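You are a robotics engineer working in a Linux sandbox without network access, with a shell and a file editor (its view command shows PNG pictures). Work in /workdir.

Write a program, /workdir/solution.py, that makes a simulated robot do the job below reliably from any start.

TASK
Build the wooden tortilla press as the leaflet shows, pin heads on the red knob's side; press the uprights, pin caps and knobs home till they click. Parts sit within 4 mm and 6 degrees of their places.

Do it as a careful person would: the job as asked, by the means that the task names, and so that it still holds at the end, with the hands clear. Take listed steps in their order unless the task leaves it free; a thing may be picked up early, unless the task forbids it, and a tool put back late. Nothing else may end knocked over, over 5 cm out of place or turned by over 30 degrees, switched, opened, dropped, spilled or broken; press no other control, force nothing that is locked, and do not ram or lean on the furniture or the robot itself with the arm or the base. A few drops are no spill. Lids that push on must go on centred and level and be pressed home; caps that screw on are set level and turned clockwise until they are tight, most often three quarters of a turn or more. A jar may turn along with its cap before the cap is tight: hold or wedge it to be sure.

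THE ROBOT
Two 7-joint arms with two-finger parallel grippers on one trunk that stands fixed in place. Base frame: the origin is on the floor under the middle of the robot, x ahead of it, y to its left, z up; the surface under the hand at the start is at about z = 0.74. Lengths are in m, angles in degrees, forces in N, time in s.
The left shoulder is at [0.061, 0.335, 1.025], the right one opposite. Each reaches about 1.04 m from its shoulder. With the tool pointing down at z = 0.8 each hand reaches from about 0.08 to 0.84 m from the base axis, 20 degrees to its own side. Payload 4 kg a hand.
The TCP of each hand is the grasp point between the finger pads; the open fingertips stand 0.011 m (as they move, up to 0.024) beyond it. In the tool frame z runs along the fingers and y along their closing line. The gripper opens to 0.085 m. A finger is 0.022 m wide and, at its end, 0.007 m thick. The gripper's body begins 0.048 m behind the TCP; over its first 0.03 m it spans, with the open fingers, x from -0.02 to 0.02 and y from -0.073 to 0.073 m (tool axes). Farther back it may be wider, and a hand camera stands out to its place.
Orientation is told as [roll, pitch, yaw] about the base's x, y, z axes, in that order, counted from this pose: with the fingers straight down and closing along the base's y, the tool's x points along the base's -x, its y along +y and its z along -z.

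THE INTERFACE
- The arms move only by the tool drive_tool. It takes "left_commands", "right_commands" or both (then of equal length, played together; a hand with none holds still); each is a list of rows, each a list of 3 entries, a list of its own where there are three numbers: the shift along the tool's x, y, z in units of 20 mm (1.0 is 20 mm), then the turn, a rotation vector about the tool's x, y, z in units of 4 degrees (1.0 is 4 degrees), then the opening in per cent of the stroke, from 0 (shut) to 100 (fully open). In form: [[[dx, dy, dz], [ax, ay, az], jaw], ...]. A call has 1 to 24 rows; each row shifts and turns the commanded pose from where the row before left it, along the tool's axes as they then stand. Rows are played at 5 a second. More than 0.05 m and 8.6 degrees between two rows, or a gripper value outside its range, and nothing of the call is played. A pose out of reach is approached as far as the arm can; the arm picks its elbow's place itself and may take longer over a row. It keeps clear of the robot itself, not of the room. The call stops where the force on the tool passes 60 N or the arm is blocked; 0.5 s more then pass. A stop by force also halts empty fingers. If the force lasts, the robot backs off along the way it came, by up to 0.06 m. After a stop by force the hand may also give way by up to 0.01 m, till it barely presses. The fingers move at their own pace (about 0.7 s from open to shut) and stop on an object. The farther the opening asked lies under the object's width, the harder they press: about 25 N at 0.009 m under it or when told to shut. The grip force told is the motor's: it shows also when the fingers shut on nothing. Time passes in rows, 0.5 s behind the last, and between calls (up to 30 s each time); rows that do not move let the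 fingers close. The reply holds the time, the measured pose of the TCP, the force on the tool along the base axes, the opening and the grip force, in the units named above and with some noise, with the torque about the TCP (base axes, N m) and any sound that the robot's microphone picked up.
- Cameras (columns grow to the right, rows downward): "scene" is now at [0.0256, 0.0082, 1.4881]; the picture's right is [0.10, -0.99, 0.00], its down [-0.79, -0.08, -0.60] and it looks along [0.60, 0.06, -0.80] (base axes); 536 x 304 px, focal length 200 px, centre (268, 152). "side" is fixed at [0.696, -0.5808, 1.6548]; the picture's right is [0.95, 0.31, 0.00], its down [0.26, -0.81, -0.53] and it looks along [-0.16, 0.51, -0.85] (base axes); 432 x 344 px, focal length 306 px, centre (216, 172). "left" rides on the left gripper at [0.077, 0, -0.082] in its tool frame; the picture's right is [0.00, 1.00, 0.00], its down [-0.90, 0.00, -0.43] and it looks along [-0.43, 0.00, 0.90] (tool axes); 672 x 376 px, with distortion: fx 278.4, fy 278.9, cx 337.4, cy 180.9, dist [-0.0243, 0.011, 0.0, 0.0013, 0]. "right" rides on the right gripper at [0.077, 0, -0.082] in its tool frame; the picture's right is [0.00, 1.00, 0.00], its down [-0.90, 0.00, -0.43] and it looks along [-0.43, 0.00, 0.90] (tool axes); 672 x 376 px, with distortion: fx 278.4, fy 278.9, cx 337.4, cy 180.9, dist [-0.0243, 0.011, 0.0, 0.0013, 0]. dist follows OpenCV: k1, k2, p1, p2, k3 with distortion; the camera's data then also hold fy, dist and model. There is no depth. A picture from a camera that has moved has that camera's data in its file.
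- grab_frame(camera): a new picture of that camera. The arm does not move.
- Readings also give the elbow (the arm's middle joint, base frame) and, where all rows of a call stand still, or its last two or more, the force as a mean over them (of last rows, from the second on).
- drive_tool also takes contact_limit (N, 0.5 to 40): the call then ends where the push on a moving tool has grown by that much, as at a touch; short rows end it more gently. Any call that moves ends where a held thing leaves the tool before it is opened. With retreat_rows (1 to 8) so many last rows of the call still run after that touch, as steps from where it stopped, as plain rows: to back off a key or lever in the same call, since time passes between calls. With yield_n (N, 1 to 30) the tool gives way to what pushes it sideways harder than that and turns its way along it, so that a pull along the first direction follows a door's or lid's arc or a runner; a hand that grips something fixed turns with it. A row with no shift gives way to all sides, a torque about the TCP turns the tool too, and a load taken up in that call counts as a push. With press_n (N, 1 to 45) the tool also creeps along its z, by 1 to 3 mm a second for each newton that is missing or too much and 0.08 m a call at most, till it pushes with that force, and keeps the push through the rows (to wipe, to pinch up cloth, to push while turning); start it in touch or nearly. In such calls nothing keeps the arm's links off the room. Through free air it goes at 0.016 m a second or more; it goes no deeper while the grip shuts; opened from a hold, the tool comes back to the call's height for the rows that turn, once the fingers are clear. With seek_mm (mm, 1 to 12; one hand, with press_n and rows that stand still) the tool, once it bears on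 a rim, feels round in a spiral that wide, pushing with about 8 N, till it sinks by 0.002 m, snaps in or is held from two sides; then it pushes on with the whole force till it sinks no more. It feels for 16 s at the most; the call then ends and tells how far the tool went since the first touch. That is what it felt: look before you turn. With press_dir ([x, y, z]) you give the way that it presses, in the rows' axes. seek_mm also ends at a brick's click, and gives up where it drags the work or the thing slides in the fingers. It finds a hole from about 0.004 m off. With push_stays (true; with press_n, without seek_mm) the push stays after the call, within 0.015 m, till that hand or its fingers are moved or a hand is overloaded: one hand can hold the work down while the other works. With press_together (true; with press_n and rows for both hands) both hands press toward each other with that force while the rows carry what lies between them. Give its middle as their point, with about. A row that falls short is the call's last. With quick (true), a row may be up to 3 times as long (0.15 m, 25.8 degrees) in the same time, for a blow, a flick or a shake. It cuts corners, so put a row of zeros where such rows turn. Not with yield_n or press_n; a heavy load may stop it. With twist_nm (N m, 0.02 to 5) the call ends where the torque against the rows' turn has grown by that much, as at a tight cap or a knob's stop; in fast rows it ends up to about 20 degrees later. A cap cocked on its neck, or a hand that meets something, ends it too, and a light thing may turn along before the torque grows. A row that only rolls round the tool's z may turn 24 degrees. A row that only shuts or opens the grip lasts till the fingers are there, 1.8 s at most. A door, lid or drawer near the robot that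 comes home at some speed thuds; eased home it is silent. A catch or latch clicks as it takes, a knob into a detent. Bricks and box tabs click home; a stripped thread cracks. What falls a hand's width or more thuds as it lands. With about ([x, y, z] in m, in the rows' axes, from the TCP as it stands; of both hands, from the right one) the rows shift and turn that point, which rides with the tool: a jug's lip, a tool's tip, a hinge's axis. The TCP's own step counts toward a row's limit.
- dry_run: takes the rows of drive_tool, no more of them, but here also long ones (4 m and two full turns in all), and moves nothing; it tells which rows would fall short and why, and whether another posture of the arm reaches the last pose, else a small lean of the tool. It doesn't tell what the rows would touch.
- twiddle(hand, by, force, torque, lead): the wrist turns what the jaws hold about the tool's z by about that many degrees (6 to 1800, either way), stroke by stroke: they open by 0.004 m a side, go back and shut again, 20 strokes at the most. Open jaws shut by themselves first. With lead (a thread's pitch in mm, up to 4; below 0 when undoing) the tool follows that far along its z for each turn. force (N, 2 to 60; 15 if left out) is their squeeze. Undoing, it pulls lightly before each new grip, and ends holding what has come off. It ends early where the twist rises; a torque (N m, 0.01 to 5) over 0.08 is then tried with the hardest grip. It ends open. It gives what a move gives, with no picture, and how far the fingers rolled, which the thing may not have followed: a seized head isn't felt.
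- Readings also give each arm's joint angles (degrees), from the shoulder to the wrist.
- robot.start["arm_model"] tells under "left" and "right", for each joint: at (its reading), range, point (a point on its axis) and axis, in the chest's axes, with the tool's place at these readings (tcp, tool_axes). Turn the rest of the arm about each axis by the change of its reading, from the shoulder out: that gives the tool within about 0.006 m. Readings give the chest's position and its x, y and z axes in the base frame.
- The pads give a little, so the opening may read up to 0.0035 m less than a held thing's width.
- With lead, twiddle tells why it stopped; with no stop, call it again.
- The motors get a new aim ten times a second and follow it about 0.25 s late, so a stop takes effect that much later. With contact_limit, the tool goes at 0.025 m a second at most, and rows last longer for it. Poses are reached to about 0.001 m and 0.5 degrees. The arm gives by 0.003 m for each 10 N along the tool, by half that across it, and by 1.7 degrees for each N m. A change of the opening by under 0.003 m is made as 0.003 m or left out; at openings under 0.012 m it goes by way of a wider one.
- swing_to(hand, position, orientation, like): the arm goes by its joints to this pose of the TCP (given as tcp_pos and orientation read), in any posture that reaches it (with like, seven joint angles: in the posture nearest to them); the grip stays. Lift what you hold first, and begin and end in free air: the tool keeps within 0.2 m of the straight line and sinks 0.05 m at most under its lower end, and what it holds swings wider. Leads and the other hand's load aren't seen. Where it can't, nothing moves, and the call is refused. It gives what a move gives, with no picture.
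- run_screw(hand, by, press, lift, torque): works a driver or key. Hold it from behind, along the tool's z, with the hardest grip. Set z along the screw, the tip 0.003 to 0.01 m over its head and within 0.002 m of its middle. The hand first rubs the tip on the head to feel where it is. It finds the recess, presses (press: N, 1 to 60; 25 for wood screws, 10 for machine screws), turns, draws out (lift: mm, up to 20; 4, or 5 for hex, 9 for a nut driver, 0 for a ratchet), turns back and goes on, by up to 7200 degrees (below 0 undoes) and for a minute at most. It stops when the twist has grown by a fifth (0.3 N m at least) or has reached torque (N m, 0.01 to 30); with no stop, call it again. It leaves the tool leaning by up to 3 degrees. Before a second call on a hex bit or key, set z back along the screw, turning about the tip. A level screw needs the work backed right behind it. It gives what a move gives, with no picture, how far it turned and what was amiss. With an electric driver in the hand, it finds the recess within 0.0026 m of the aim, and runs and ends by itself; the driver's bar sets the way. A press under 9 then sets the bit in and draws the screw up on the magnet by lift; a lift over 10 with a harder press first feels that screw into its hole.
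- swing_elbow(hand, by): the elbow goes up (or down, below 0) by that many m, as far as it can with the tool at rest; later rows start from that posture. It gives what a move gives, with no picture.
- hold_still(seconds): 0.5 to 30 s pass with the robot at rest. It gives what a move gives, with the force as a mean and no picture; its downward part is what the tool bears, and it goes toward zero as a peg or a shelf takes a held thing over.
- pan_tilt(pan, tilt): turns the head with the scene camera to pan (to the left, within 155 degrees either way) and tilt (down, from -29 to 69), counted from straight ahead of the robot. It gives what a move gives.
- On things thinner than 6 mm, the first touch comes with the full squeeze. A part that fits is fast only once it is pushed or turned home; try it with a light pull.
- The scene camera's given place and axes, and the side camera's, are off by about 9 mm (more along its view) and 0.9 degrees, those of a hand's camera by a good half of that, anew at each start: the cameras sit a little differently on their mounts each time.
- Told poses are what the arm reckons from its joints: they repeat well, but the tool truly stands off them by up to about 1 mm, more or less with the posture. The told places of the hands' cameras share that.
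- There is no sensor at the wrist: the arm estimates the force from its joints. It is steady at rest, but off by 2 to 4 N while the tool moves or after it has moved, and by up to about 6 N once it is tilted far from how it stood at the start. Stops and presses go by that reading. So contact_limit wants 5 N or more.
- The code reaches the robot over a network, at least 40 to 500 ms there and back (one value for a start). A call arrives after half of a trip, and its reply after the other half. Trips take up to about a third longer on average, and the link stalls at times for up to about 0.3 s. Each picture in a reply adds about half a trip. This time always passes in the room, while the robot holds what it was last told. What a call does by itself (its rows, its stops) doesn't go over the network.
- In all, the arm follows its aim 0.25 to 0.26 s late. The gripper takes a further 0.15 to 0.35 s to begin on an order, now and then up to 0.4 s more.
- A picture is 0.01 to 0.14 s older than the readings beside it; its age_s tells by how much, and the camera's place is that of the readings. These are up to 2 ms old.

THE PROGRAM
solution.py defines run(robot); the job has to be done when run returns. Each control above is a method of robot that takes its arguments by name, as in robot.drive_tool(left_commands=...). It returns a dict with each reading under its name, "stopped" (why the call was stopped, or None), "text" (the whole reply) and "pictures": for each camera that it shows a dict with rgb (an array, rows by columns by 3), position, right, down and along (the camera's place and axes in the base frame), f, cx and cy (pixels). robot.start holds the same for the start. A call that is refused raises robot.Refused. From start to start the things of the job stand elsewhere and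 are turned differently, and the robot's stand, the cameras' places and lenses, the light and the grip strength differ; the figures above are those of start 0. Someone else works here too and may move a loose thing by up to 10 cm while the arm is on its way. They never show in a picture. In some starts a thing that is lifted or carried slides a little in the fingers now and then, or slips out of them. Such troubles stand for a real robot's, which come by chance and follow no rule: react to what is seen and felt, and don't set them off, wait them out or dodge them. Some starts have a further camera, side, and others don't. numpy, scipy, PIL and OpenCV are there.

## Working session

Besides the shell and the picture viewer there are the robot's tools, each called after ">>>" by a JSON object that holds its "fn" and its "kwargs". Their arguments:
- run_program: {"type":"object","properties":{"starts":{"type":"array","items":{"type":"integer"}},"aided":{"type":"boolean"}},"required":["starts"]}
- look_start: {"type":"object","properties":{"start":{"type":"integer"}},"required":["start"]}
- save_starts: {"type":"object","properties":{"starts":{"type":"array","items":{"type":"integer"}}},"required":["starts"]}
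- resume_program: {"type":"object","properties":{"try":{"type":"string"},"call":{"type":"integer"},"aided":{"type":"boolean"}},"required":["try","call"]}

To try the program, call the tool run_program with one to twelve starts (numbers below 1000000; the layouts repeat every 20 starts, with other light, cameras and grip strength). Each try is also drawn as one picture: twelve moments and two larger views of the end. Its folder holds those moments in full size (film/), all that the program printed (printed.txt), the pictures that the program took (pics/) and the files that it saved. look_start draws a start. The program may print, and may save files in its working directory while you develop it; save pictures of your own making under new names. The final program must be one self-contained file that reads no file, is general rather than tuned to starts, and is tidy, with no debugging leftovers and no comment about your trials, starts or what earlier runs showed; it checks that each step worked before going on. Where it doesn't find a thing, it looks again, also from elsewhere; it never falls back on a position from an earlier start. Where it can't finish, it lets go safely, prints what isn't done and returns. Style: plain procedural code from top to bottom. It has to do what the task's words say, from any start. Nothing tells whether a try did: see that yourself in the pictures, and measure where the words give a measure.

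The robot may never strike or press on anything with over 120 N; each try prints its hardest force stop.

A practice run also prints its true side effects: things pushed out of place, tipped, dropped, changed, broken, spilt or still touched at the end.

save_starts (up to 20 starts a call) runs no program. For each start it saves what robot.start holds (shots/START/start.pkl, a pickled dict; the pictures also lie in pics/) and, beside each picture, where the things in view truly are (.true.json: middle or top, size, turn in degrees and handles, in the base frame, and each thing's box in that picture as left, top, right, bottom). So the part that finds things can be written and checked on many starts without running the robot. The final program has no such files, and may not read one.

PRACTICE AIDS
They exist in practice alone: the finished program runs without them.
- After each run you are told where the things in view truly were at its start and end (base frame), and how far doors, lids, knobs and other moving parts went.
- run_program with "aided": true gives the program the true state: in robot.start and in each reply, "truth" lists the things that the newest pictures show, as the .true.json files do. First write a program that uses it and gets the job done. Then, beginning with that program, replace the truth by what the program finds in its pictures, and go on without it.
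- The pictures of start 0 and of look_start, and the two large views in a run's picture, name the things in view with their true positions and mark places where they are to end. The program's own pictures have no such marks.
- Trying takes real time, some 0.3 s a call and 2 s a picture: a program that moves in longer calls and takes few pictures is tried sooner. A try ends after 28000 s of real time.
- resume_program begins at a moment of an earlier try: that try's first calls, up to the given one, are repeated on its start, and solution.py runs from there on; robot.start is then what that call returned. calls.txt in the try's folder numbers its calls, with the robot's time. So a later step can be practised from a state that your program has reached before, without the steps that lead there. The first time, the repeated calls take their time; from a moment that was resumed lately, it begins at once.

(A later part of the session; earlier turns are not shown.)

```bash
cd /workdir; cat p3_find.py
```

```text
# ---------------------------------------------------------------- finding parts

# Shades of each material, as middle and spread of log(r / g), log(r * b / g ** 2) and log(g),
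# all counted from the table's own green.
SHADES = {
    "table": [((0.01, 0.01, -0.1), (0.035, 0.035, 0.35)), ((0.07, 0.12, 0.2), (0.025, 0.04, 0.15))],
    "wood": [((0.52, 0.34, -0.45), (0.06, 0.07, 0.3)), ((0.36, 0.40, 0.0), (0.06, 0.045, 0.2))],
    "dark": [((0.45, 0.38, -1.0), (0.06, 0.06, 0.22)), ((0.36, 0.38, -0.7), (0.05, 0.04, 0.15))],
    "pale": [((0.31, 0.17, 0.05), (0.04, 0.04, 0.25))],
    "white": [((0.16, 0.28, 0.3), (0.035, 0.03, 0.22))],
    "brass": [((0.44, -0.32, -0.3), (0.07, 0.12, 0.35)), ((0.2, -0.05, 0.5), (0.07, 0.1, 0.17))],
    "steel": [((0.19, 0.29, -0.1), (0.04, 0.04, 0.4))],
    "red": [((1.1, 1.08, -0.8), (0.17, 0.16, 0.4))],
    "green": [((-0.52, -0.92, -0.15), (0.12, 0.2, 0.35))],
}
MATERIALS = list(SHADES)
SEARCH_CORNER, SEARCH_SIZE = np.array([0.15, -0.75]), np.array([0.95, 1.55])
SOCKETS = [shift(x, SOCKET_Y, 0) for x in SOCKET_X]
PIN_HOLES = [shift(x, -0.005, -0.022) for x in SOCKET_X[2:]]
RESTING = {"cheek": (turn(EY, 90), turn(EX, 90), np.eye(4)), "post": (turn(EY, 90), turn(EX, 90), np.eye(4)),
           "cap": (np.eye(4), turn(EX, 90), turn(EX, 180)),
           "red knob": (np.eye(4), turn(EX, 78), turn(EX, 180)), "green knob": (np.eye(4), turn(EX, 65), turn(EX, 180)),
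           "long pin": (turn(EX, 86),), "short pin": (turn(EX, 85),)}
ROUND = ("cap", "red knob", "green knob", "long pin", "short pin")
HINGED = ("plate", "lever")
FLOORED = ("base", "block", "board", "leaflet")
GREEN = {}      # hand: the table's colour as its camera last saw it


def likeness(view):
    """For each material, how well each pixel suits it, from 0 to 1."""
    if "likeness" not in view:
        logs = np.log(cv2.GaussianBlur(view["rgb"], (0, 0), 0.8) + 8)
        tint = np.dstack([logs[..., 0] - logs[..., 1], logs[..., 0] + logs[..., 2] - 2 * logs[..., 1], logs[..., 1]])
        green = tint[(tint[..., 0] < -0.05) & (tint[..., 0] > -0.35) & (tint[..., 1] < -0.12) & (tint[..., 2] > 3.9)]
        if len(green) > 0.06 * tint[..., 0].size or view["hand"] not in GREEN:
            GREEN[view["hand"]] = np.median(green, axis=0) if len(green) else np.median(tint, axis=(0, 1))
        tint -= GREEN[view["hand"]]
        off = [np.min([(((tint - np.float32(middle)) / np.float32(spread)) ** 2).sum(2) for middle, spread in shades], axis=0)
               for shades in SHADES.values()]
        view["likeness"] = (1 / (1 + (np.array(off) / 10) ** 2)).astype(np.float16)
    return view["likeness"]


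def paint(canvas, view, corners, value):
    pixels, local = project(view, corners)
    if local[:, 2].max() > 0.02:
        cv2.fillConvexPoly(canvas, cv2.convexHull(np.clip(pixels, -9999, 9999).round().astype(np.int32)), value)


def expected(view, poses, level=9.0):
    """The material that each pixel should show, as far as things are known; -1 where it tells nothing,
    as on the hands and on things above the level."""
    canvas = np.full(view["rgb"].shape[:2], -1 if "outline" in TABLE else 0, np.int16)
    if "outline" in TABLE:
        outline = TABLE["outline"] - 0.012 * unit(TABLE["outline"] - TABLE["outline"].mean(0))
        rim = np.linspace(outline, np.roll(outline, 1, axis=0), 30).reshape(-1, 3)
        ahead = project(view, rim)[1][:, 2] > 0.03
        if ahead.any():
            paint(canvas, view, rim[ahead], 0)
    for height, name in sorted((carry(pose, shape(n)["middle"])[2] * (n != "leaflet"), n) for n, pose in poses.items()):
        value = -1 if name == "leaflet" or height > level else MATERIALS.index(shape(name)["colour"])
        for body in shape(name)["solids"]:
            corners = body["corners"] + 0.15 * (name == "leaflet") * (body["corners"] - body["middle"])
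            paint(canvas, view, carry(poses[name], corners), value)
    for pose, body in hand_solids(view):
        paint(canvas, view, carry(pose, body["corners"]), -1)
    return canvas


def evidence(view, colour, poses, level=9.0):
    """For each pixel, how much better the colour explains it than what is known; and whether it tells at all."""
    known, like = expected(view, poses, level), likeness(view)
    lead = like[MATERIALS.index(colour)].astype(np.float32) - np.take_along_axis(like, np.maximum(known, 0)[None], 0)[0]
    return np.dstack([lead * (known >= 0), known >= 0]).astype(np.float32)


def from_above(views, maps, corner, cells, cell, levels):
    """The mean of the views' maps over a level grid, taken at each of the heights."""
    total = 0
    for view, image in zip(views, maps):
        lens = view["lens"] @ inv(camera(view))[:3]
        for z in levels:
            warp = lens @ [[0, cell, corner[0]], [cell, 0, corner[1]], [0, 0, z], [0, 0, 1]]
            ahead = warp[2, 0] * np.arange(cells[1]) + warp[2, 1] * np.arange(cells[0])[:, None] + warp[2, 2] > 0.03
            total = total + ahead[..., None] * cv2.warpPerspective(image, warp, (cells[1], cells[0]),
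                                                                   flags=cv2.INTER_LINEAR | cv2.WARP_INVERSE_MAP)
    return total[..., 0] / (total[..., 1] + 0.3 * len(levels))


def find_table(views):
    """Notes the outline of the green top."""
    TABLE.pop("outline", None)
    maps = [np.dstack([likeness(view)[0] * (expected(view, {}) == 0), expected(view, {}) == 0]).astype(np.float32) for view in views]
    green = from_above(views, maps, SEARCH_CORNER, (SEARCH_SIZE / 0.004).astype(int), 0.004, [TABLE["z"]]) > 0.4
    green = cv2.morphologyEx(green.astype(np.uint8), cv2.MORPH_OPEN, np.ones((5, 5)))
    hull = cv2.convexHull(np.argwhere(green).astype(np.int32))[:, 0] * 0.004 + SEARCH_CORNER
    TABLE["outline"] = np.column_stack([hull, np.full(len(hull), TABLE["z"])])


def footprint(name, pose, cell):
    """A template of what the part covers from above, about its middle, with a rim that counts against it."""
    half = int(np.linalg.norm(shape(name)["size"]) / 2 / cell) + 4
    mask = np.zeros((2 * half + 1, 2 * half + 1), np.uint8)
    for body in shape(name)["solids"]:
        cells = ((body["corners"] - shape(name)["middle"]) @ pose[:2, :3].T / cell + half)[:, ::-1]
        cv2.fillConvexPoly(mask, cv2.convexHull((cells * 16).round().astype(np.int32)), 1, shift=4)
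    return (1.3 * mask - 0.3 * cv2.dilate(mask, np.ones((5, 5)))).astype(np.float32) / mask.sum()


def patches(views, maps, zone):
    """The spots where the colour shows within the zone, the largest first: the middle of each, and its box."""
    cells = np.ceil((zone[1] - zone[0]) / 0.005).astype(int)
    lead = np.max([from_above(views, maps, zone[0], cells, 0.005, [TABLE["z"] + z]) for z in (0.012, 0.04, 0.07)], axis=0)
    spots = (cv2.blur(lead.astype(np.float32), (2, 2)) > 0.17).astype(np.uint8)
    count, labels, boxes, _ = cv2.connectedComponentsWithStats(cv2.dilate(spots, np.ones((9, 9))))
    weights, *moments = (np.bincount(labels.ravel(), ((spots * lead ** 2 + 1e-9) * by).ravel(), count) for by in (1, *np.indices(cells)))
    return [(zone[0] + 0.005 * np.array(moments)[:, k] / weights[k], zone[0] + 0.005 * np.cumsum(boxes[k, :4].reshape(2, 2), 0)[:, ::-1])
            for k in 1 + np.argsort(-weights[1:])]


def guesses(name, views, maps, top, zone, count):
    """Poses in which the part would rest on something and cover the most of its colour."""
    part, found = shape(name), []
    cell = 0.005 if part["size"][:2].min() > 0.1 else 0.0025
    for corner, far in [zone] if name in FLOORED else [patch[1] for patch in patches(views, maps, zone)[:4]]:
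        cells = np.ceil((far - corner) / cell).astype(int)
        spots = corner + cell * np.indices(cells).transpose(1, 2, 0)
        support = cv2.medianBlur(height_at(top, spots), 5)
        for rest in RESTING.get(kind(name), [np.eye(4)]):
            corners = (part["corners"] - part["middle"]) @ rest[:3, :3].T
            under, height = -corners[:, 2].min(), np.ptp(corners[:, 2])
            plain = kind(name) in ROUND and abs(rest[2, 2]) > 0.99
            yaws = np.linspace(0, 360, 1 if plain else 2 * int(np.clip(np.ptp(corners[:, :2]) * 200, 12, 45)), endpoint=False)
            yaws = yaws[np.abs(yaws - 270) < 45] if name == "leaflet" else yaws
            turned = [turn(EZ, yaw) @ rest for yaw in yaws]
            for level in TABLE["z"] + np.array([0.002, 0.03, 0.06]):
                carried = np.abs(support - level) < 0.015
                if not carried.any():
                    continue
                shares = np.array([0.0] if name == "leaflet" else [0.3] if name == "plate" else [0.3, 0.6, 0.9])
                lead = from_above(views, maps, corner, cells, cell, level + height * shares).astype(np.float32)
                scores = carried * np.array([cv2.filter2D(lead, -1, footprint(name, pose, cell), borderType=cv2.BORDER_CONSTANT)
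                                             for pose in turned])
                for _ in range(count):
                    k, i, j = np.unravel_index(scores.argmax(), scores.shape)
                    place = frame(at=np.append(spots[i, j], support[i, j] + under))
                    found.append((scores[k, i, j] * np.sqrt(np.prod(np.ptp(corners[:, :2], axis=0))),
                                  place @ turned[k] @ frame(at=-part["middle"])))
                    scores[np.abs((yaws - yaws[k] + 180) % 360 - 180) < 22, max(i - 4, 0):i + 5, max(j - 4, 0):j + 5] = 0
    found.sort(key=lambda f: -f[0])
    return [pose for score, pose in found[:2 * count] if score > 0.3 * max(found[0][0], 0.002)]


def clearance(name, points):
    """About how far points in the part's frame are outside it; below 0 within it."""
    return np.min([(points @ body["planes"][:, :3].T + body["planes"][:, 3]).max(1) for body in shape(name)["solids"]], axis=0)


def probes(name, rim, chance):
    """Points within the part and in a rim around it, counted from its middle, and what each counts for."""
    points = chance.uniform(-1, 1, (6000, 3)) * (shape(name)["size"] / 2 + rim)
    out = clearance(name, points + shape(name)["middle"])
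    return np.vstack([points[out < 0][:120], points[(out > 0.3 * rim) & (out < rim)][:120]]), np.repeat([1, -0.5], 120) / 120


def tumbles(name, views, maps, top, spot, count=6):
    """Poses of any tilt near the spot, in which the part fills the space where its colour shows from all sides."""
    size, chance = np.linalg.norm(shape(name)["size"]), np.random.default_rng(0)
    cell, half = 0.0012 + size / 80, 0.03 + 0.6 * size
    corner, cells = np.append(spot[:2] - half, TABLE["z"] - cell), (int(2 * half / cell),) * 2
    levels = np.arange(corner[2], spot[2] + 0.1, cell)
    space = np.stack([from_above(views, maps, corner, cells, cell, [z]) for z in levels], axis=2)
    support = height_at(cv2.erode(top, np.ones((5, 5))), corner[:2] + cell * np.indices(cells).transpose(1, 2, 0))
    space[levels < support[..., None] - 0.001] = -0.5
    points, weights = probes(name, 3 * cell, chance)

    def score(rotations, places):
        at = ((points @ rotations.transpose(0, 2, 1) + places[:, None] - corner) / cell + 0.5).astype(int)
        return space.ravel()[np.ravel_multi_index(np.moveaxis(at, 2, 0), space.shape, mode="clip")] @ weights

    likely = np.maximum(space.ravel().astype(float), 0) ** 3 + 1e-12
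    rotations = Rotation.from_quat(chance.normal(size=(6000, 4))).as_matrix()
    places = corner + cell * np.transpose(np.unravel_index(chance.choice(len(likely), 6000, p=likely / likely.sum()), space.shape))
    places -= (rotations @ points[chance.integers(0, 120, 6000), :, None])[..., 0]
    scores = score(rotations, places)
    for scale in np.geomspace(1, 0.1, 120):
        keep = np.argsort(-scores)[:int(100 + 500 * scale ** 2)]
        rotations, places, scores = rotations[keep], places[keep], scores[keep]
        spread = scale * chance.random((len(keep), 2, 3)) ** 2 * chance.normal(size=(len(keep), 2, 3))
        turned, shifted = rotations @ Rotation.from_rotvec(1.5 * spread[:, 0]).as_matrix(), places + (0.01 + 0.2 * size) * spread[:, 1]
        tried = score(turned, shifted)
        better = tried > scores
        rotations[better], places[better], scores[better] = turned[better], shifted[better], tried[better]
    found = []
    for k in np.argsort(-scores):
        pose = frame(rotations[k], places[k]) @ frame(at=-shape(name)["middle"])
        if len(found) < count and all(unlike(name, pose, other) for other in found):
            found.append(pose)
    return found


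def unlike(name, a, b):
    """Whether two poses of the part differ by more than a fit of its edges would mend."""
    ends = shape(name)["middle"] + np.diag(shape(name)["size"])[2 * (kind(name) in ROUND):] / 2
    return np.linalg.norm(carry(a, ends) - carry(b, ends), axis=1).max() > 0.005


def seats(name, poses):
    """Poses in which the part would stand in the socket block."""
    if "block" not in poses:
        return []
    if name in PIN_SHAFT:
        return [poses["block"] @ hole @ shift(0, 0, PIN_SHAFT[name]) for hole in PIN_HOLES]
    return [poses["block"] @ socket for socket in SOCKETS] if kind(name) in ("cheek", "post") else []


def coverage(name, pose, views, maps):
    """The mean evidence for the part's colour inside its outline."""
    total = np.zeros(2)
    for view, image in zip(views, maps):
        mask = np.zeros(image.shape[:2], np.uint8)
        for body in shape(name)["solids"]:
            paint(mask, view, carry(pose, body["corners"]), 1)
        total += image[mask > 0].sum(0)
    return total[0] / (total[1] + 30)


def slack(name, pose):
    """How far a part that was found by its colour may yet have to move."""
    if name == "lever":
        return freedom((0.004, 0.005, 0.002), (1, 5, 2), pose[:3, :3])
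    if name in FLOORED:
        return freedom((0.005, 0.005, 0), (0, 0, 3)) * (4 if name == "leaflet" else 1)
    if name == "plate":
        return freedom((0.005, 0.005, 0.001), (0.3, 0.3, 3))
    return freedom((0.004, 0.004, 0.001), (1.5, 1.5, 8))


def with_riders(name, pose):
    """The part's pose, and for the base those of all that is built on it."""
    return {name: pose, **{rider: pose @ seat for rider, seat in BUILT.items() if name == "base"}}


def overlaps(name, pose, poses):
    """Whether the part would lie within another one of the same material."""
    return any(np.mean(clearance(other, carry(inv(poses[other]) @ pose, shape(name)["at"])) < 0.001) > 0.5 for other in poses
               if other != name and shape(other)["colour"] == shape(name)["colour"] != "wood")


def judge(name, pose, views, maps, poses, reaches, free=None, likely=False):
    """Fits the part from this pose on; returns how well it then suits the pictures, its name and the pose.
    In a likely pose its colour counts for less, and that of steel, which mirrors what is around it, not at all."""
    group = with_riders(name, pose)
    fitted, ((hits, count),) = fit(views, {**poses, **group}, [(list(group), slack(name, pose) if free is None else free)], reaches)
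    quality = hits / max(count, 1) * hits / (hits + 10)
    if name != "leaflet" and not (likely and name in PIN_SHAFT):
        quality *= np.clip(0.4 + 0.4 * likely + 2 * coverage(name, fitted[name], views, maps), 0, 1)
    return quality * (not overlaps(name, fitted[name], poses)), name, fitted[name]


def search(names, views, poses, zone, reaches=(5, 4, 3, 2, 1.5, 1.5), count=8):
    """The best find of any one of the named parts within the zone: its quality, name and pose."""
    finds, top = [(0, None, None)], heights({} if names[0] in FLOORED else poses)
    for name in {kind(n): n for n in names[::-1]}.values():
        maps = [evidence(view, shape(name)["colour"], poses) for view in views]
        finds += [judge(name, pose, views, maps, poses, reaches, likely=name in PIN_SHAFT) for pose in seats(name, poses)]
        for pose in guesses(name, views, maps, top, zone, count):
            quality, _, pose = judge(name, pose, views, maps, poses, reaches)
            finds.append((quality * (0.75 if shape(name)["colour"] != "dark" and pose[2, 2] < 0.9 else 1), name, pose))
    return max(finds, key=lambda find: find[0])


def hole_shows(name, pose, views, poses):
    """How clearly the views show the cap's hole where this pose has it; below 0 where that end is plain."""
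    part, total = shape(name), 0.0
    for view in views:
        index = visible_edges(view, name, {**poses, name: pose})
        index = index[np.linalg.norm(part["at"][index, :2], axis=1) < 0.005]
        if len(index):
            strength = match_edges(view, carry(pose, part["at"][index]), part["along"][index] @ pose[:3, :3].T, 2)[1]
            total += (strength - 0.08).sum() * (unit(camera(view)[:3, 3] - pose[:3, 3]) @ pose[:3, 2]) ** 2
    return total


def make_out(name, views, poses, spot, hints):
    """The best fit near the spot, however the part may lie there: its quality, name and pose."""
    maps, top = [evidence(view, shape(name)["colour"], poses) for view in views], heights(poses)
    zone = spot[:2] + np.outer((-1, 1), (1, 1)) * (0.03 + 0.6 * np.linalg.norm(shape(name)["size"]))
    free, reaches = freedom((0.003,) * 3, (min(0.4 / shape(name)["size"].max(), 12),) * 3), (8, 6, 4, 3, 2, 1.5, 1.5)
    fits = [judge(name, pose, views, maps, poses, reaches, likely=True) for pose in hints
            if np.linalg.norm(carry(pose, shape(name)["middle"]) - spot) < 0.08]
    starts, chance = guesses(name, views, maps, top, zone, 3) + tumbles(name, views, maps, top, spot), np.random.default_rng(0)
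    for stage in range(3):
        fits += [judge(name, pose, views, maps, poses, reaches, free) for pose in starts]
        fits = sorted((f for f in fits if stage == 0 or not upside_down(name, f[2])), key=lambda f: -f[0])
        if stage == 0:
            starts = [alike for _, _, pose in fits[:2] for alike in look_alikes(name, pose)]
        else:
            starts = [twisted(pose, 0.7 * free @ chance.normal(size=6), carry(pose, shape(name)["middle"])) for _, _, pose in fits[:2] * 4]
    dbg("make out", name, spot, np.array([f[0] for f in fits[:12:2]]).round(2))
    quality, _, pose = fits[0]
    if kind(name) == "cap":
        pose = max(look_alikes(name, pose), key=lambda alike: hole_shows(name, alike, views, poses))
    return quality, name, pose


def refit(name, views, poses, starts, free=None):
    """The quality and the pose of the part's best fit from any of these poses on."""
    others = {n: pose for n, pose in poses.items() if n not in with_riders(name, starts[0])}
    maps = [evidence(view, shape(name)["colour"], others, carry(starts[0], shape(name)["middle"])[2] + 0.002) for view in views]
    fits = [judge(name, pose, views, maps, others, reaches, free, True)
            for pose in starts for reaches in ((4, 3, 2, 1.5, 1.5), (10, 7, 5, 3, 2, 1.5, 1.5))]
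    return max(fits, key=lambda f: f[0])[::2]


def upside_down(name, pose):
    """The plate and the lever don't come to lie so."""
    return name in HINGED and pose[2, 2] < -0.6


def look_alikes(name, pose):
    """The pose, and those that the part's outline can hardly be told from."""
    pivot, yaws, rolls = shape(name)["middle"], (0, 180), (0,)
    if name == "plate":
        pivot, yaws, rolls = 0.01 * EZ, (0, 90, 180, 270), (0, 180)
    elif name == "lever":
        pivot, rolls = pivot * EY, (0, 90, 180, 270)
    elif name not in FLOORED:
        yaws, rolls = (0, 90), (0, 180)
    alikes = [pose @ frame(at=pivot) @ turn(EZ, yaw) @ turn(EY, roll) @ frame(at=-pivot) for yaw in yaws for roll in rolls]
    return [alike for alike in alikes if not upside_down(name, alike)]
```

```bash
cd /workdir; cat p5_a_plan.py; cat dev.py; cat ed.py; cat lg.sh tr.sh
```

```text
# ---------------------------------------------------------------- choosing grasps

LEANS = (0, 15, 30, 38, 45, 52, 60, 75, 90)
HOVER = 0.05
FAILED = []     # the choices with which the present step went wrong
LAYOVER = 1.0   # the cost of laying a part down to take it anew
PICK_ROOM = ((0.007, 0.0), (0.004, 0.4), (0.0025, 0.9))     # room beside each finger, and its cost
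RELEASE_ROOM = ((0.004, 0.0), (0.002, 0.3), (0.0, 0.9))


def pinches(width, centre, across, leans, floors=((),), price=0.0):
    """Grasps in the part's frame. The pads meet the centre, the tool comes down the part's z and leans
    about the closing line. The fingertips are lifted clear of each set of floors: (normal, level)."""
    grasps = []
    for lean in leans:
        along = turn(across, lean)[:3, :3] @ -EZ
        for planes in floors:
            tip, lifted = np.array(centre) + 0.009 * along, 0.0
            for normal, level in planes:
                lift = max(0.0, level + 0.0018 + 0.011 * abs(np.cross(across, along) @ normal) - tip @ normal)
                tip, lifted = tip + lift * normal, lifted + lift
            for closing in (across, -across):
                pose = frame(np.column_stack([np.cross(closing, along), closing, along]), tip - tip_reach(width) * along)
                if not any(np.allclose(pose, grasp["pose"]) for grasp in grasps):
                    grasps.append({"pose": pose, "width": width, "price": price + 30 * lifted, "final": True})
    return grasps


def upright_grasps(levels):
    shoulder, face, edge = (EZ, 0), (EX, -0.009), (-EY, -0.018)
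    grasps = []
    for z, price in levels:
        grasps += pinches(0.036, (0, 0, z), EY, LEANS + (110, 130), ((shoulder,), (shoulder, face)), price)
        grasps += pinches(0.018, (0, 0, z + 0.005), EX, LEANS + (110,), ((shoulder,), (shoulder, edge)), price)
    return grasps


def round_grasps(width, z, top, floor):
    side = (EX, -width / 2)
    return (pinches(width, (0, 0, z), EY, LEANS, (floor, floor + (side,)))
            + pinches(width, (0, 0, z), EY, (110, 135) if floor else (105,), ((side, (-EZ, -top)),)))


def beam_grasps(centre, floor, hole_side, price=0.0):
    """Grasps across a bar along y; those that turn the camera towards the part's hole cost less."""
    grasps = pinches(0.024, centre, EX, (-30, -15, 0, 15, 30), (((EZ, floor),),), price)
    for grasp in grasps:
        grasp["price"] += 0.8 * (grasp["pose"][1, 0] * hole_side < 0) + 0.5 * abs(grasp["pose"][1, 2])
    return grasps


def carrying(grasps, about):
    """Grasps that serve only to lay the part down elsewhere, given in a frame that is turned within the part's."""
    return [{**grasp, "pose": about @ grasp["pose"], "final": False} for grasp in grasps]


def pin_grasps(shaft):
    by_shaft = [grasp for z in (0.025, 0.55 * shaft, shaft - 0.016) for grasp in pinches(0.010, (0, z, 0.0058), EX, (0,), price=0.7)]
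    return round_grasps(0.022, 0.006, PIN_HEAD, ()) + carrying(by_shaft, turn(EX, -90))


GRASPS = {
    "base": [grasp for x, y in ((CHEEK_X, SLOT_Y), (POST_X, -SLOT_Y)) for grasp in pinches(2 * x - 0.0126, (0, y, 0.005), EX, (0,))],
    "cheek": upright_grasps([(0.014, 0)]),
    "post": upright_grasps([(0.035, 0), (0.054, 0.1), (0.014, 0.3)]),
    "plate": beam_grasps((0, 0.022, 0.034), 0.021, 1),
    "lever": ([grasp for y, price in ((0.075, 0), (0.12, 0.3), (0.17, 0.8)) for grasp in beam_grasps((0, y, 0), -0.011, -1, price)]
              + [grasp for y in (0.12, 0.09, 0.15) for roll in (90, -90)
                 for grasp in carrying(pinches(0.026, (0, y, 0.0105), EX, (0,), price=20 * abs(y - 0.12)), turn(EY, roll))]),
    "long pin": pin_grasps(PIN_SHAFT["long pin"]),
    "short pin": pin_grasps(PIN_SHAFT["short pin"]),
    "cap": (round_grasps(0.022, 0.008, CAP_HEIGHT, ((EZ, 0.001),))
            + pinches(0.022, (0, 0, 0.008), EY, LEANS[2:], (((EZ, 0.001), (EX, -0.0075)),), 0.7)
            + carrying(pinches(CAP_HEIGHT, (0, -CAP_HEIGHT / 2, 0.002), EY, (0,), price=0.5), turn(EX, -90))),
    "red knob": round_grasps(0.028, 0.021, 0.0278, ((EZ, 0),)),
    "green knob": round_grasps(0.042, 0.024, 0.0358, ((EZ, 0),)),
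}


def lies_round(name, pose):
    return kind(name) in ROUND and abs(pose[2, 2]) < 0.7


def twins(name):
    """The turns that leave the part looking the same."""
    count = 24 if kind(name) in ROUND else 2 if kind(name) in ("cheek", "post") else 1
    return np.array([turn(EZ, 360 * k / count) for k in range(count)])


def rate(hand, stops, widths, rooms, maps):
    """What it costs the hand to be at each column of tool poses in turn, and the opening to use there."""
    level = (np.abs(stops[0][:, 2, 1]) < 0.3) | (len(stops) > 1)     # fingers that come straight down must close level
    costs, openings = np.where((stops[0][:, 2, 2] < -0.1) & level, 0.0, np.inf), widths.copy()
    for poses in stops + [shift(0, 0, HOVER) @ stops[0]]:
        alive = np.flatnonzero(np.isfinite(costs))
        if len(alive):
            angles, prices = postures(hand, poses[alive])
            costs[alive] = np.maximum(costs[alive], (prices + 0.05 * np.abs(angles - joints(hand)).sum(-1)).min(1))
    costs += 0.3 * (1 + stops[0][:, 2, 2]) ** 2
    for width in np.unique(widths):
        alive = np.flatnonzero(np.isfinite(costs) & (widths == width))
        shut = np.max([crowding(maps, poses[alive], width) for poses in stops], axis=0)
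        costs[alive[np.isinf(shut)]] = np.inf
        alive, shut = alive[np.isfinite(shut)], shut[np.isfinite(shut)]
        spread = np.array([np.maximum(shut, crowding(maps, stops[-1][alive], width + 2 * room)) + price for room, price in rooms])
        costs[alive] += spread.min(0)
        openings[alive] += 2 * np.maximum(np.array(rooms)[spread.argmin(0), 0], 0.0013)
    return costs, openings


def holds(hand, name, grasps, courses, rooms, maps):
    """For each grasp, its best tool poses along the part's course: cost, tool poses and opening.
    A course is a list of the part's poses; there is one for each grasp."""
    turns, offsets = twins(name), np.array([grasp["pose"] for grasp in grasps])
    stops = [(stop[:, None] @ turns @ offsets[:, None]).reshape(-1, 4, 4) for stop in np.swapaxes(courses, 0, 1)]
    costs, openings = rate(hand, stops, np.repeat([grasp["width"] for grasp in grasps], len(turns)), rooms, maps)
    best = costs.reshape(len(grasps), -1).argmin(1) + len(turns) * np.arange(len(grasps))
    return costs[best], np.swapaxes(stops, 0, 1)[best], openings[best]


def at_rest(hand, name, grasps, pose, rooms, maps):
    return holds(hand, name, grasps, np.array([[pose]] * len(grasps)), rooms, maps)


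def easiest(name, rooms=PICK_ROOM):
    """The cheapest way to take hold of the part, whatever comes of it."""
    grasps, maps, choices = GRASPS[kind(name)], ground(name), []
    for hand in HANDS:
        costs, stops, openings = at_rest(hand, name, grasps, PARTS[name], rooms, maps)
        choices += [{"cost": cost + grasp["price"], "name": name, "hand": hand, "grasp": grasp, "tool": stop[0], "opening": opening}
                    for cost, grasp, stop, opening in zip(costs, grasps, stops, openings)]
    return min(choices, key=lambda choice: choice["cost"])


def travel(name):
    """How far the part moves along its z from the first touch till it is home."""
    return PIN_SHAFT.get(name, {"cheek": TENON, "post": TENON, "plate": 0.034, "lever": 0.031, "cap": 0.013}.get(kind(name), PEG_HEIGHT))


def course(name, grasp, goal):
    """Where the part waits before its place, and how far in the fingers can take it."""
    lowest = carry(grasp["pose"], hand_cloud(grasp["width"])[0])[:, 2].min()
    short = max(0.0, 0.004 - lowest) if abs(goal[2, 2]) < 0.5 else 0.0
    return [goal @ shift(0, 0, travel(name) + 0.005), goal @ shift(0, 0, short)]


def at_goal(hand, name, grasps, goal, maps):
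    costs, stops, openings = holds(hand, name, grasps, np.array([course(name, grasp, goal) for grasp in grasps]), RELEASE_ROOM, maps)
    return np.where([grasp["final"] for grasp in grasps], costs, np.inf), stops, openings


def pokes(hand, face, maps, most=90, by=(0, 0, 0)):
    """Poses in which the shut fingertips touch the face's origin to push along its -z, best first, and their costs.
    The tool leans by so many degrees at most, and has room to move sideways by the given shift."""
    poses, prices, tip = [], [], tip_reach(0.0)
    for lean in [lean for lean in (0, 20, 30, 45, 60, 75, 90) if lean <= most]:
        for side in (1, -1):
            touch = np.array([side * 0.011 * (lean > 0), 0, tip - 0.005 * (lean == 90)])
            for roll in range(0, 360, 15):
                poses.append(face @ turn(EZ, roll) @ turn(EY, 180 - side * lean) @ frame(at=-touch))
                prices.append(0.004 * lean)
    poses = np.array(poses)
    stops = [frame(at=face[:3, 2] * out + share * np.array(by)) @ poses for out, share in ((0.015, 0), (0.004, 0.5), (0.004, 1), (0.004, 0))]
    costs = rate(hand, stops, np.zeros(len(poses)), ((0, 0),), maps)[0] + prices
    order = np.argsort(costs)[:np.isfinite(costs).sum()]
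    return poses[order], costs[order]


def layovers(name, maps, count=12):
    """Poses in which the part may be laid down, to be taken anew: on level places with much room about them,
    well inside the table and near to both arms."""
    part, cell = shape(name), CELL / 0.3
    top = cv2.resize(maps[0], None, fx=0.3, fy=0.3, interpolation=cv2.INTER_NEAREST)
    spots = MAP_CORNER + cell * np.indices(top.shape).transpose(1, 2, 0)
    on_table = np.zeros(top.shape, np.uint8)
    cv2.fillConvexPoly(on_table, ((TABLE["outline"][:, :2] - MAP_CORNER) / cell)[:, ::-1].astype(np.int32), 1)
    on_table = cv2.erode(on_table, np.ones((9, 9)))
    away, places = np.linalg.norm((spots - (0.5, 0.0)) * (1, 0.7), axis=2), []
    for level in [TABLE["z"]] + [PARTS[n][2, 3] for n in ("block", "board") if n in PARTS]:
        flat = cv2.distanceTransform(on_table * (np.abs(top - level) < 0.002), cv2.DIST_L2, 5) * cell
        free = cv2.distanceTransform(np.uint8(top < level + 0.008), cv2.DIST_L2, 5) * cell
        score = np.minimum(free, 0.12) + np.minimum(flat, np.linalg.norm(part["size"]) / 2 + 0.025) - 0.3 * away
        places.append((np.where(flat > np.median(part["size"]) / 2 + 0.01, score, -9), level, flat))
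    poses = []
    for _ in range(count):
        score, level, flat = max(places, key=lambda place: place[0].max())
        spot = spots[np.unravel_index(score.argmax(), score.shape)]
        for rest in RESTING.get(kind(name), [np.eye(4)])[:2] if score.max() > -9 else ():
            under = -((part["corners"] - part["middle"]) @ rest[2, :3]).min()
            for yaw in [0] if kind(name) in ROUND and rest[2, 2] > 0.99 else range(0, 360, 30):
                pose = frame(at=np.append(spot, level + under)) @ turn(EZ, yaw) @ rest @ frame(at=-part["middle"])
                cells = np.round((carry(pose, part_cloud(name))[:, :2] - MAP_CORNER) / cell).astype(int)
                if flat[tuple(cells.T)].min() > 0.007:
                    poses.append(pose)
        for score, _, _ in places:
            score[np.linalg.norm(spots - spot, axis=2) < 0.07] = -9
    return poses


def doubts(hand, name, grasps):
    """Further costs for the hand, and for the grasps, with which this step has gone wrong more than once."""
    failed = [choice["grasp"]["pose"] for choice in FAILED if (choice["hand"], choice["name"]) == (hand, name)]
    alike = np.array([sum(apart(pose, grasp["pose"])[1] < 12 for pose in failed) for grasp in grasps])
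    return 0.3 * max(len(failed) - 1, 0) + 0.7 * np.maximum(alike - 1, 0)


def plan(name, goal, extra):
    """The cheapest way to get the part to its goal: cost, hand, grasp, its tool pose and opening, and the pose
    at which to lay the part down first, if any. Extra holds a further cost for each hand that might place it."""
    maps, grasps = ground(name), GRASPS[kind(name)]
    prices = np.array([grasp["price"] for grasp in grasps])
    picks = {hand: at_rest(hand, name, grasps, PARTS[name], PICK_ROOM, maps) for hand in HANDS}
    starts = {hand: picks[hand][0] + prices + doubts(hand, name, grasps) for hand in HANDS}
    ends = {hand: at_goal(hand, name, grasps, goal, maps)[0] + prices + doubts(hand, name, grasps) + extra[hand] for hand in HANDS}

    def option(hand, costs, layover=None):
        k = costs.argmin()
        return {"cost": costs[k], "pick": min(s.min() for s in starts.values()), "name": name, "hand": hand, "grasp": grasps[k], "tool": picks[hand][1][k, 0],
                "opening": picks[hand][2][k], "layover": layover}

    def resting_costs(hand, costs, pose, rooms):
        """The costs, with that of having each grasp at the pose added."""
        usable = np.flatnonzero(np.isfinite(costs))
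        total = np.full(len(grasps), np.inf)
        if len(usable):
            total[usable] = costs[usable] + at_rest(hand, name, [grasps[k] for k in usable], pose, rooms, maps)[0]
        return total

    best = min((option(hand, picks[hand][0] + ends[hand]) for hand in HANDS), key=lambda o: o["cost"])
    least = LAYOVER + min(costs.min() for costs in starts.values()) + min(costs.min() for costs in ends.values())
    for pose in layovers(name, maps) if least + 0.5 < best["cost"] else ():
        onward = min(resting_costs(hand, ends[hand], pose, PICK_ROOM[:2]).min() for hand in HANDS)
        for hand in HANDS if LAYOVER + onward < best["cost"] else ():
            costs = resting_costs(hand, starts[hand], pose, RELEASE_ROOM) + LAYOVER + onward
            best = min(best, option(hand, costs, pose), key=lambda o: o["cost"])
        if best["cost"] < least + 0.5:
            break
    return best


def clear_slides(name, shifts):
    """Those of the shifts along which the part can slide over the table without meeting anything."""
    top, part = heights({n: pose for n, pose in PARTS.items() if n not in (*with_riders(name, PARTS[name]), "leaflet")}), shape(name)
    inner = part["middle"] + (part_cloud(name) - part["middle"]) * (1 - 0.003 / part["size"])
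    cloud, outline = carry(PARTS[name], inner), np.float32(TABLE["outline"][:, :2])
    edge = np.linalg.norm(part["size"]) / 2
    return [by for by in shifts
            if headroom(top, np.array([frame(at=by * s + 0.003 * EZ) for s in np.linspace(0.1, 1, 12)]), cloud).min() > 0
            and cv2.pointPolygonTest(outline, tuple((cloud.mean(0) + by)[:2]), True) > edge]


def slide_ways(name):
    """The directions in which the part can be slid; a round one on its side would roll, except along its axis."""
    ways = np.column_stack([circle(1), np.zeros(24)])
    return ways[np.abs(ways @ unit(PARTS[name][:3, 2] * (1, 1, 0))) > 0.93] if lies_round(name, PARTS[name]) else ways


def best_slide(name):
    """The cost and the shift of the best slide that takes the part to where it can be grasped."""
    maps, grasps, best = ground(name), GRASPS[kind(name)], (np.inf, ())
    prices = np.array([grasp["price"] for grasp in grasps])
    under = carry(PARTS[name], part_cloud(name))[:, 2].min()
    for length in (0.025, 0.045, 0.07, 0.10, 0.14, 0.19):
        for by in clear_slides(name, length * slide_ways(name)) if 12 * length < best[0] else ():
            if height_at(maps[0], middle_of(name) + np.outer((0.5, 1, 1.2), by)).min() < under - 0.008:
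                continue
            cost = min((at_rest(hand, name, grasps, moved(PARTS[name], by), PICK_ROOM[:1], maps)[0] + prices).min() for hand in HANDS)
            best = min(best, (cost + 12 * length, tuple(by)))
    return best
import pickle,glob,sys,time
def dbg(*a): pass
for _f in ('p1_geom.py','p2_fit.py','p3_find.py','p4_arm.py')+tuple(sorted(glob.glob('p5_*.py'))): exec(compile(open(_f).read(),_f,'exec'))
np.set_printoptions(precision=4,suppress=True,linewidth=170)
def ld(f): return pickle.load(open(f,'rb'))
def tool_of(r,h): return frame(Rotation.from_euler('xyz',r[h+'_orientation'],degrees=True).as_matrix()@TOOL_DOWN,r[h+'_tcp_pos'])
def old_view(f):
    d=ld(f); h='left' if '_left' in f else 'right'
    v=make_view(h,d['pic'],{k:tool_of(d['r'],k) for k in HANDS},{k:d['r'][k+'_finger_gap'] for k in HANDS}); v['file']=f; v['pic']=d['pic']; return v
def overlay(view,poses,names,sc=4,around=None,half=(110,80),hands=False,gamma=0.7,dots=True):
    im=(255*(view['rgb'][:,:,::-1]/255.)**gamma).astype(np.uint8)
    if around is None: c=np.array([336,188]); half=(336,188)
    else: c=np.round(project(view,np.array([around],float))[0][0]).astype(int)
    o=c-half
    M=np.array([[sc,0,-o[0]*sc],[0,sc,-o[1]*sc]],float)
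    im=cv2.warpAffine(im,M,(int(2*half[0]*sc),int(2*half[1]*sc)),flags=cv2.INTER_CUBIC)
    for n in names:
        i=visible_edges(view,n,poses)
        if len(i)==0: continue
        px=project(view,carry(poses[n],shape(n)['at'][i]))[0]
        for p in (px-o)*sc: cv2.circle(im,tuple(np.round(p*8).astype(int)),8 if sc>2 else 5,(255,255,0),-1,cv2.LINE_AA,3)
    if hands:
        for pose,b in hand_solids(view):
            px,l=project(view,carry(pose,b['corners']))
            if l[:,2].min()>0.006: cv2.polylines(im,[cv2.convexHull(((px-o)*sc).astype(np.int32))],True,(0,255,255),1)
    return im
def grid(ims,cols,out='pics/a.png'):
    ims=list(ims); H=max(i.shape[0] for i in ims); W=max(i.shape[1] for i in ims)
    ims=[np.pad(i,((0,H-i.shape[0]),(0,W-i.shape[1]),(0,0))) for i in ims]
    while len(ims)%cols: ims.append(ims[0]*0)
    cv2.imwrite(out,np.vstack([np.hstack(ims[i:i+cols]) for i in range(0,len(ims),cols)]))
NAMES={'tortilla press base':'base','press plate':'plate','press lever':'lever','hinge cheek':'cheek','lever post':'post','long pin':'long pin','short pin':'short pin','pin cap':'cap','small red knob':'red knob','large green knob':'green knob','socket block':'block','parts board':'board','leaflet':'leaflet'}
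def truth_poses(things):
    "poses from truth; lying uprights get a guessed roll"
    P={}
    for t in things:
        if t['name'] not in NAMES: continue
        k=NAMES[t['name']]; n=k
        if k in('cheek','post','cap'): n=k+(' 2' if k+' 1' in P else ' 1')
        R=turn(EZ,t['yaw'])
        if k in('cheek','post') and t['tilt']>45: R=R@turn(EY,90)
        P[n]=frame(at=t['centre'])@R@frame(at=-MODELS[k]['middle'])
    return P
def start_truth(s):
    import json; T={}
    for f in glob.glob(f'shots/{s}/pics/*.true.json'):
        for t in json.load(open(f))['things']: T[(t['name'],tuple(t['centre']))]=t
    return [T[k] for k in sorted(T)]
def view_of(f,use_axes=False):
    d=ld(f); pic=dict(d['pic']); pic['rgb']=cv2.imdecode(pic['rgb'],1); h=d['hand']
    tools={k:tool_of(d['r'],k) for k in HANDS}
    if use_axes: tools[h][:3,:3]=Rotation.from_matrix(np.array([pic['right'],pic['down'],pic['along']]).T@CAMERA_AXES.T).as_matrix()
    v=make_view(h,pic,tools,{k:d['r'][k+'_finger_gap'] for k in HANDS}); v['file']=f; v['d']=d; v['pic']=pic; return v
def views_of(run,pat='*',**k): return [view_of(f,**k) for f in sorted(glob.glob(f'runs/{run}*/v[0-9]*{pat}.pkl'))]
def survey_views(s): return [view_of(f,True) for f in sorted(glob.glob('runs/00[78]_start%d/v*.pkl'%s))]
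LAB=ld('labels.pkl')
def places(B):
    X=turn(EY,90); X2=turn(EY,-90)
    return [('cheek 1',B@shift(-CHEEK_X,SLOT_Y,0)),('cheek 2',B@shift(CHEEK_X,SLOT_Y,0)),('plate',B),('long pin',B@shift(.043,SLOT_Y,.02)@X),('cap 1',B@shift(-.044,SLOT_Y,.02)@X2),('red knob',B@frame(at=PLATE_PEG)),
     ('post 1',B@shift(-POST_X,-SLOT_Y,0)),('post 2',B@shift(POST_X,-SLOT_Y,0)),('lever',B@shift(0,-SLOT_Y,.06)),('short pin',B@shift(.031,-SLOT_Y,.06)@X),('cap 2',B@shift(-.032,-SLOT_Y,.06)@X2),('green knob',B@shift(0,-SLOT_Y,.06)@frame(at=LEVER_PEG))]
def setup(s):
    L,M,T=LAB[s]; F,M=ld('found%d.pkl'%s); MOUNT.update(M); GREEN.clear(); find_table(survey_views(s))
    load_arms(ld('shots/%d/start.pkl'%s)); PARTS.clear(); PARTS.update(F)
    if PARTS['lever'][2,2]<0.99: PARTS['lever']=L['lever']
def state_of(v):
    d=v['d']; MOUNT.update(d['mount']); PARTS.clear(); PARTS.update(d['parts']); TABLE.update(d['table']); HELD.clear(); HELD.update(d['held']); BUILT.clear(); BUILT.update(d.get('built',{}))
    return {**PARTS,**{n:v['tools'][h]@g for h,(n,g) in HELD.items()}}
def vw(run,i): return view_of(glob.glob('runs/%s/v%03d_*.pkl'%(run,i))[0],True)
def show(run,ids,sc=1.2,cols=2,around=None,half=(110,80),names=None,out='pics/a.png'):
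    ims=[]
    for i in ids:
        v=vw(run,i); W=state_of(v); c=None
        if around: c=carry(W[around],shape(around)['middle']) if isinstance(around,str) else around
        ims.append(overlay(v,W,[n for n in W if n!='leaflet' and (names is None or n in names)],sc=sc,around=c,half=half))
    grid(ims,cols,out)
def view_at(run,call):
    for f in sorted(glob.glob('runs/%s/v*.pkl'%run)):
        if ld(f)['call']==call: return view_of(f,True)
def parts_of(name,views,poses,free=None):
    others={n:p for n,p in poses.items() if n not in with_riders(name,poses[name])}; g=with_riders(name,poses[name])
    maps=[evidence(v,shape(name)['colour'],others,carry(poses[name],shape(name)['middle'])[2]+.002) for v in views]
    fitted,((h,c),)=fit(views,{**others,**g},[(list(g),slack(name,poses[name]) if free is None else free)],(4,3,2,1.5,1.5))
    return 'hits %d/%d cov %.2f'%(h,c,coverage(name,fitted[name],views,maps)),fitted
def hitmap(v,W,name,sc=8,half=(40,35),names=None):
    c=carry(W[name],shape(name)['middle']); im=overlay(v,W,[],sc=sc,around=c,half=half)
    o=np.round(project(v,np.array([c]))[0][0]).astype(int)-half
    for n in names or [name]:
        i=visible_edges(v,n,W)
        if not len(i): continue
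        pts=carry(W[n],shape(n)['at'][i])
        off,st,_=match_edges(v,pts,shape(n)['along'][i]@W[n][:3,:3].T,1.5)
        for p,a,s in zip((project(v,pts)[0]-o)*sc,off,st):
            cv2.circle(im,tuple(np.round(p).astype(int)),2,(255,255,0) if s>0.03 and abs(a)<1 else (255,0,255) if s>0.03 else (0,0,255),-1)
    return im
def topview(P,mark=(),x=(0.25,0.9),y=(-0.55,0.55),sc=1):
    top=heights(P); i0,i1=((np.array(x)-MAP_CORNER[0])/CELL).astype(int); j0,j1=((np.array(y)-MAP_CORNER[1])/CELL).astype(int)
    im=cv2.applyColorMap(np.uint8(np.clip((top-0.74)/0.12,0,1)**.6*255),cv2.COLORMAP_VIRIDIS)
    for n in mark: im[heights({n:P[n]})>0.741,2]=255
    if 'outline' in TABLE: cv2.polylines(im,[((TABLE['outline'][:,:2]-MAP_CORNER)/CELL)[:,::-1].astype(np.int32)],True,(255,255,255))
    return cv2.resize(im[i0:i1,j0:j1][::-1,::-1].copy(),None,fx=sc,fy=sc)
def sub(f,a,b,n=1):
    s=open(f).read(); assert s.count(a)>=1,(f,a); assert n==0 or s.count(a)==1,("many",f,a); open(f,'w').write(s.replace(a,b))
def between(f,a,b,new):
    s=open(f).read(); i=s.index(a); j=s.index(b,i) if b else len(s); open(f,'w').write(s[:i]+new+s[j:])
#!/bin/bash
# lg.sh run [from-call] [width] [all] : condensed log
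awk -v f=${2:-0} '{c=substr($1,2)+0; if (c>=f) print}' runs/$1/log.txt | grep -v -E "^\S+ \S+ found|CHECKPOINT" | sed -E 's/\["stopped in row ([0-9]+) \((\w+) hand\): the force on the tool changed by as much as was asked[^"]*"/[touch \1/; s/drive_tool //; s/array//g; s/  +/ /g; s/\[ /[/g' | awk -v all=${4:-0} 'all==1 || !(($3=="confirm" || $3=="grip") && match($0,/ 0\.[6-9][0-9]* \[/)) && $3!="sight" && $3!="shut" && $3!="swing_to" && $3!="eased"' | cut -c1-${3:-220}
#!/bin/bash
# tr.sh pattern [before] : troubles with context
for d in runs/$1; do r=$(basename $d); echo "== $r"; ./lg.sh $r 0 ${3:-190} | grep -B${2:-5} TROUBLE; done
```

```bash
cd /workdir; ./lg.sh 026_start34 418 200 1 | head -70; ls runs/026_start34 | grep ck
```

```text
[420 604s/80] confirm base 0.657 [0.2 0.1]
[420 604s/80] sight 66 base err [-0.4 0.5 -0.8] tilt 0/0 
[420 604s/80] confirm plate 0.657 [0.2 0.2]
[420 604s/80] confirm red knob 0.738 [2.2 0.5]
[420 604s/80] sits red knob [2.2 -1. 0.5] [-0.5 -0.2] red knob err [-0.7 -0.8 -1.5] tilt 0/0
[420 604s/80] STEP 6 post
[420 604s/85] take post 1 right cost 0.4111 lean 0 0 open 0.032 False
[428 623s/86] confirm post 1 0.9057 [0.9 0.4]
[428 623s/86] sight 67 post 1 err [-0.3 0.3 -0. ] tilt 0/0 
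[435 633s/86] shut 0.018 30.9 [0.3 -0.4 -0.7]
[438 635s/86] grip post 1 0.6721 [-0.6 -0.2 -0.1] [-0.2 -0. -0.1]
[438 635s/86] sight 68 post 1 err [-0.9 -0.1 0.1] tilt 0/0
[438 635s/86] bring post 1 0.2163 0.026 0
[443 643s/86] grip post 1 0.5403 [0.2 0. 0.1] [0.1 0.2 -0. ]
[443 643s/87] grip again post 1 0.6712 [2.2 0.3 5.1] [0.4 -1.1 0.4] 18.0852
[443 643s/87] confirm base 0.6922 [0.8 0.1]
[443 643s/87] sight 69 base err [0.3 0.5 -0.3] tilt 0/0 post 1 err [0.5 -0.6 6.1] tilt 0/0
[449 650s/87] grip post 1 0.5648 [0.1 0. 0.1] [0.1 0.6 0. ]
[449 650s/87] sight 70 post 1 err [0. -0. 6.1] tilt 0/0
[449 650s/87] confirm base 0.6726 [0.3 0.1]
[453 655s/87] {'contact_limit': 7} [touch 5]
[453 655s/87] felt [0.1 0.3 7.8] [-0. -0.1] [-1.7 0.8 -0.5]
[454 658s/87] pressed [-0. 0.4 7.6] [-0.1 -0.1] [-3.2 -1.1 9.7]
[455 659s/87] {'contact_limit': 7} ['heard: snap', "stopped in row 2 (right hand): the force on the tool changed by as much as was asked; the commanded pose now lies on the row's line, as far along as
[455 659s/87] felt [0.1 0.1 6.3] [0.2 -0. ] [-3.1 2.4 -2.9]
[456 661s/87] pressed [0. 0.1 6.3] [0.2 -0. ] [-5.5 -0.3 10. ]
[457 662s/87] {'contact_limit': 7} [touch 2]
[457 662s/87] felt [0. 0.1 6.3] [0.2 -0. ] [-2.1 1.9 -0.8]
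[458 664s/87] pressed [0.1 0.2 6.3] [0.1 -0. ] [-5.4 -0.2 10.1]
[459 665s/87] {'contact_limit': 7} [touch 2]
[459 665s/87] felt [0. 0.2 6.3] [0.2 -0. ] [-2.4 1.5 -0.7]
[460 667s/87] pressed [0.1 0.2 6.3] [0.1 -0. ] [-5.8 -0.4 10. ]
[461 668s/87] {'contact_limit': 7} [touch 2]
[461 668s/87] felt [0.1 0.2 6.3] [0.1 -0. ] [-2.2 2.3 -0.8]
[462 671s/87] pressed [0.1 0.2 6.3] [0.1 -0. ] [-5.8 0.5 10.2]
[463 672s/87] {'contact_limit': 7} [touch 2]
[463 672s/87] felt [0. 0.2 6.3] [0.2 -0. ] [-2.4 3.2 0.2]
[464 674s/87] pressed [-0. 0.3 6.3] [0.2 -0. ] [-5.1 3.2 8.4]
[465 675s/87] {'contact_limit': 7} [touch 2]
[465 675s/87] felt [-0. 0.2 6.3] [0.1 -0. ] [-4.2 2.6 0.9]
[466 677s/87] pressed [-0. 0.3 6.3] [0.2 -0. ] [-5.4 2.3 10.2]
[467 678s/87] {'contact_limit': 7} [touch 2]
[467 678s/87] felt [-0. 0.2 6.3] [0.1 -0. ] [-3.3 2. 1.4]
[468 695s/88] {'press_n': 10, 'seek_mm': 4} ['the right tool went since the first touch: [0.0008, 0.0002, -0.0006]']
[468 695s/88] pressed [-0.6 1.3 5.7] [0.3 -0.3] [1.7 5.9 4.8]
[470 696s/88] base check post 1 0.7104
[471 697s/88] TROUBLE the post 1 doesn't go into its place
[486 719s/89] swing_to {'hand': 'left'} []
[490 722s/90] confirm base 0.0 [0.9 0.1]
[490 722s/96] confirm base 0.1892 [311.1 85.3]
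[490 722s/96] TROUBLE the base isn't found
[504 741s/98] confirm base 0.0 [0.1 0.1]
[504 741s/102] confirm base 0.2043 [454.9 62.7]
[504 741s/102] TROUBLE the base isn't found
[517 758s/103] confirm base 0.0 [0.5 0.3]
[517 758s/107] confirm base 0.1942 [303.4 93.8]
[517 758s/107] TROUBLE the base isn't found
[521 772s/108] {} ['heard: thud, thud, thud, thud']
[523 772s/108] grip post 1 0.5048 [0.4 -0.2 -0. ] [0.2 0.3 -0.1]
[523 772s/109] grip again post 1 0.6914 [-0.5 -0.2 5.7] [-0.3 9.5 -0.2] 18.1434
[524 775s/109] {'contact_limit': 5} [touch 6]
[528 779s/109] confirm post 1 0.7454 [0.5 0.5]
[528 779s/109] sight 82 post 1 err [-2.8 0.3 -3.9] tilt 0/0 
ck0069.pkl
ck0124.pkl
ck0175.pkl
ck0212.pkl
ck0307.pkl
ck0323.pkl
ck0378.pkl
ck0420.pkl
```

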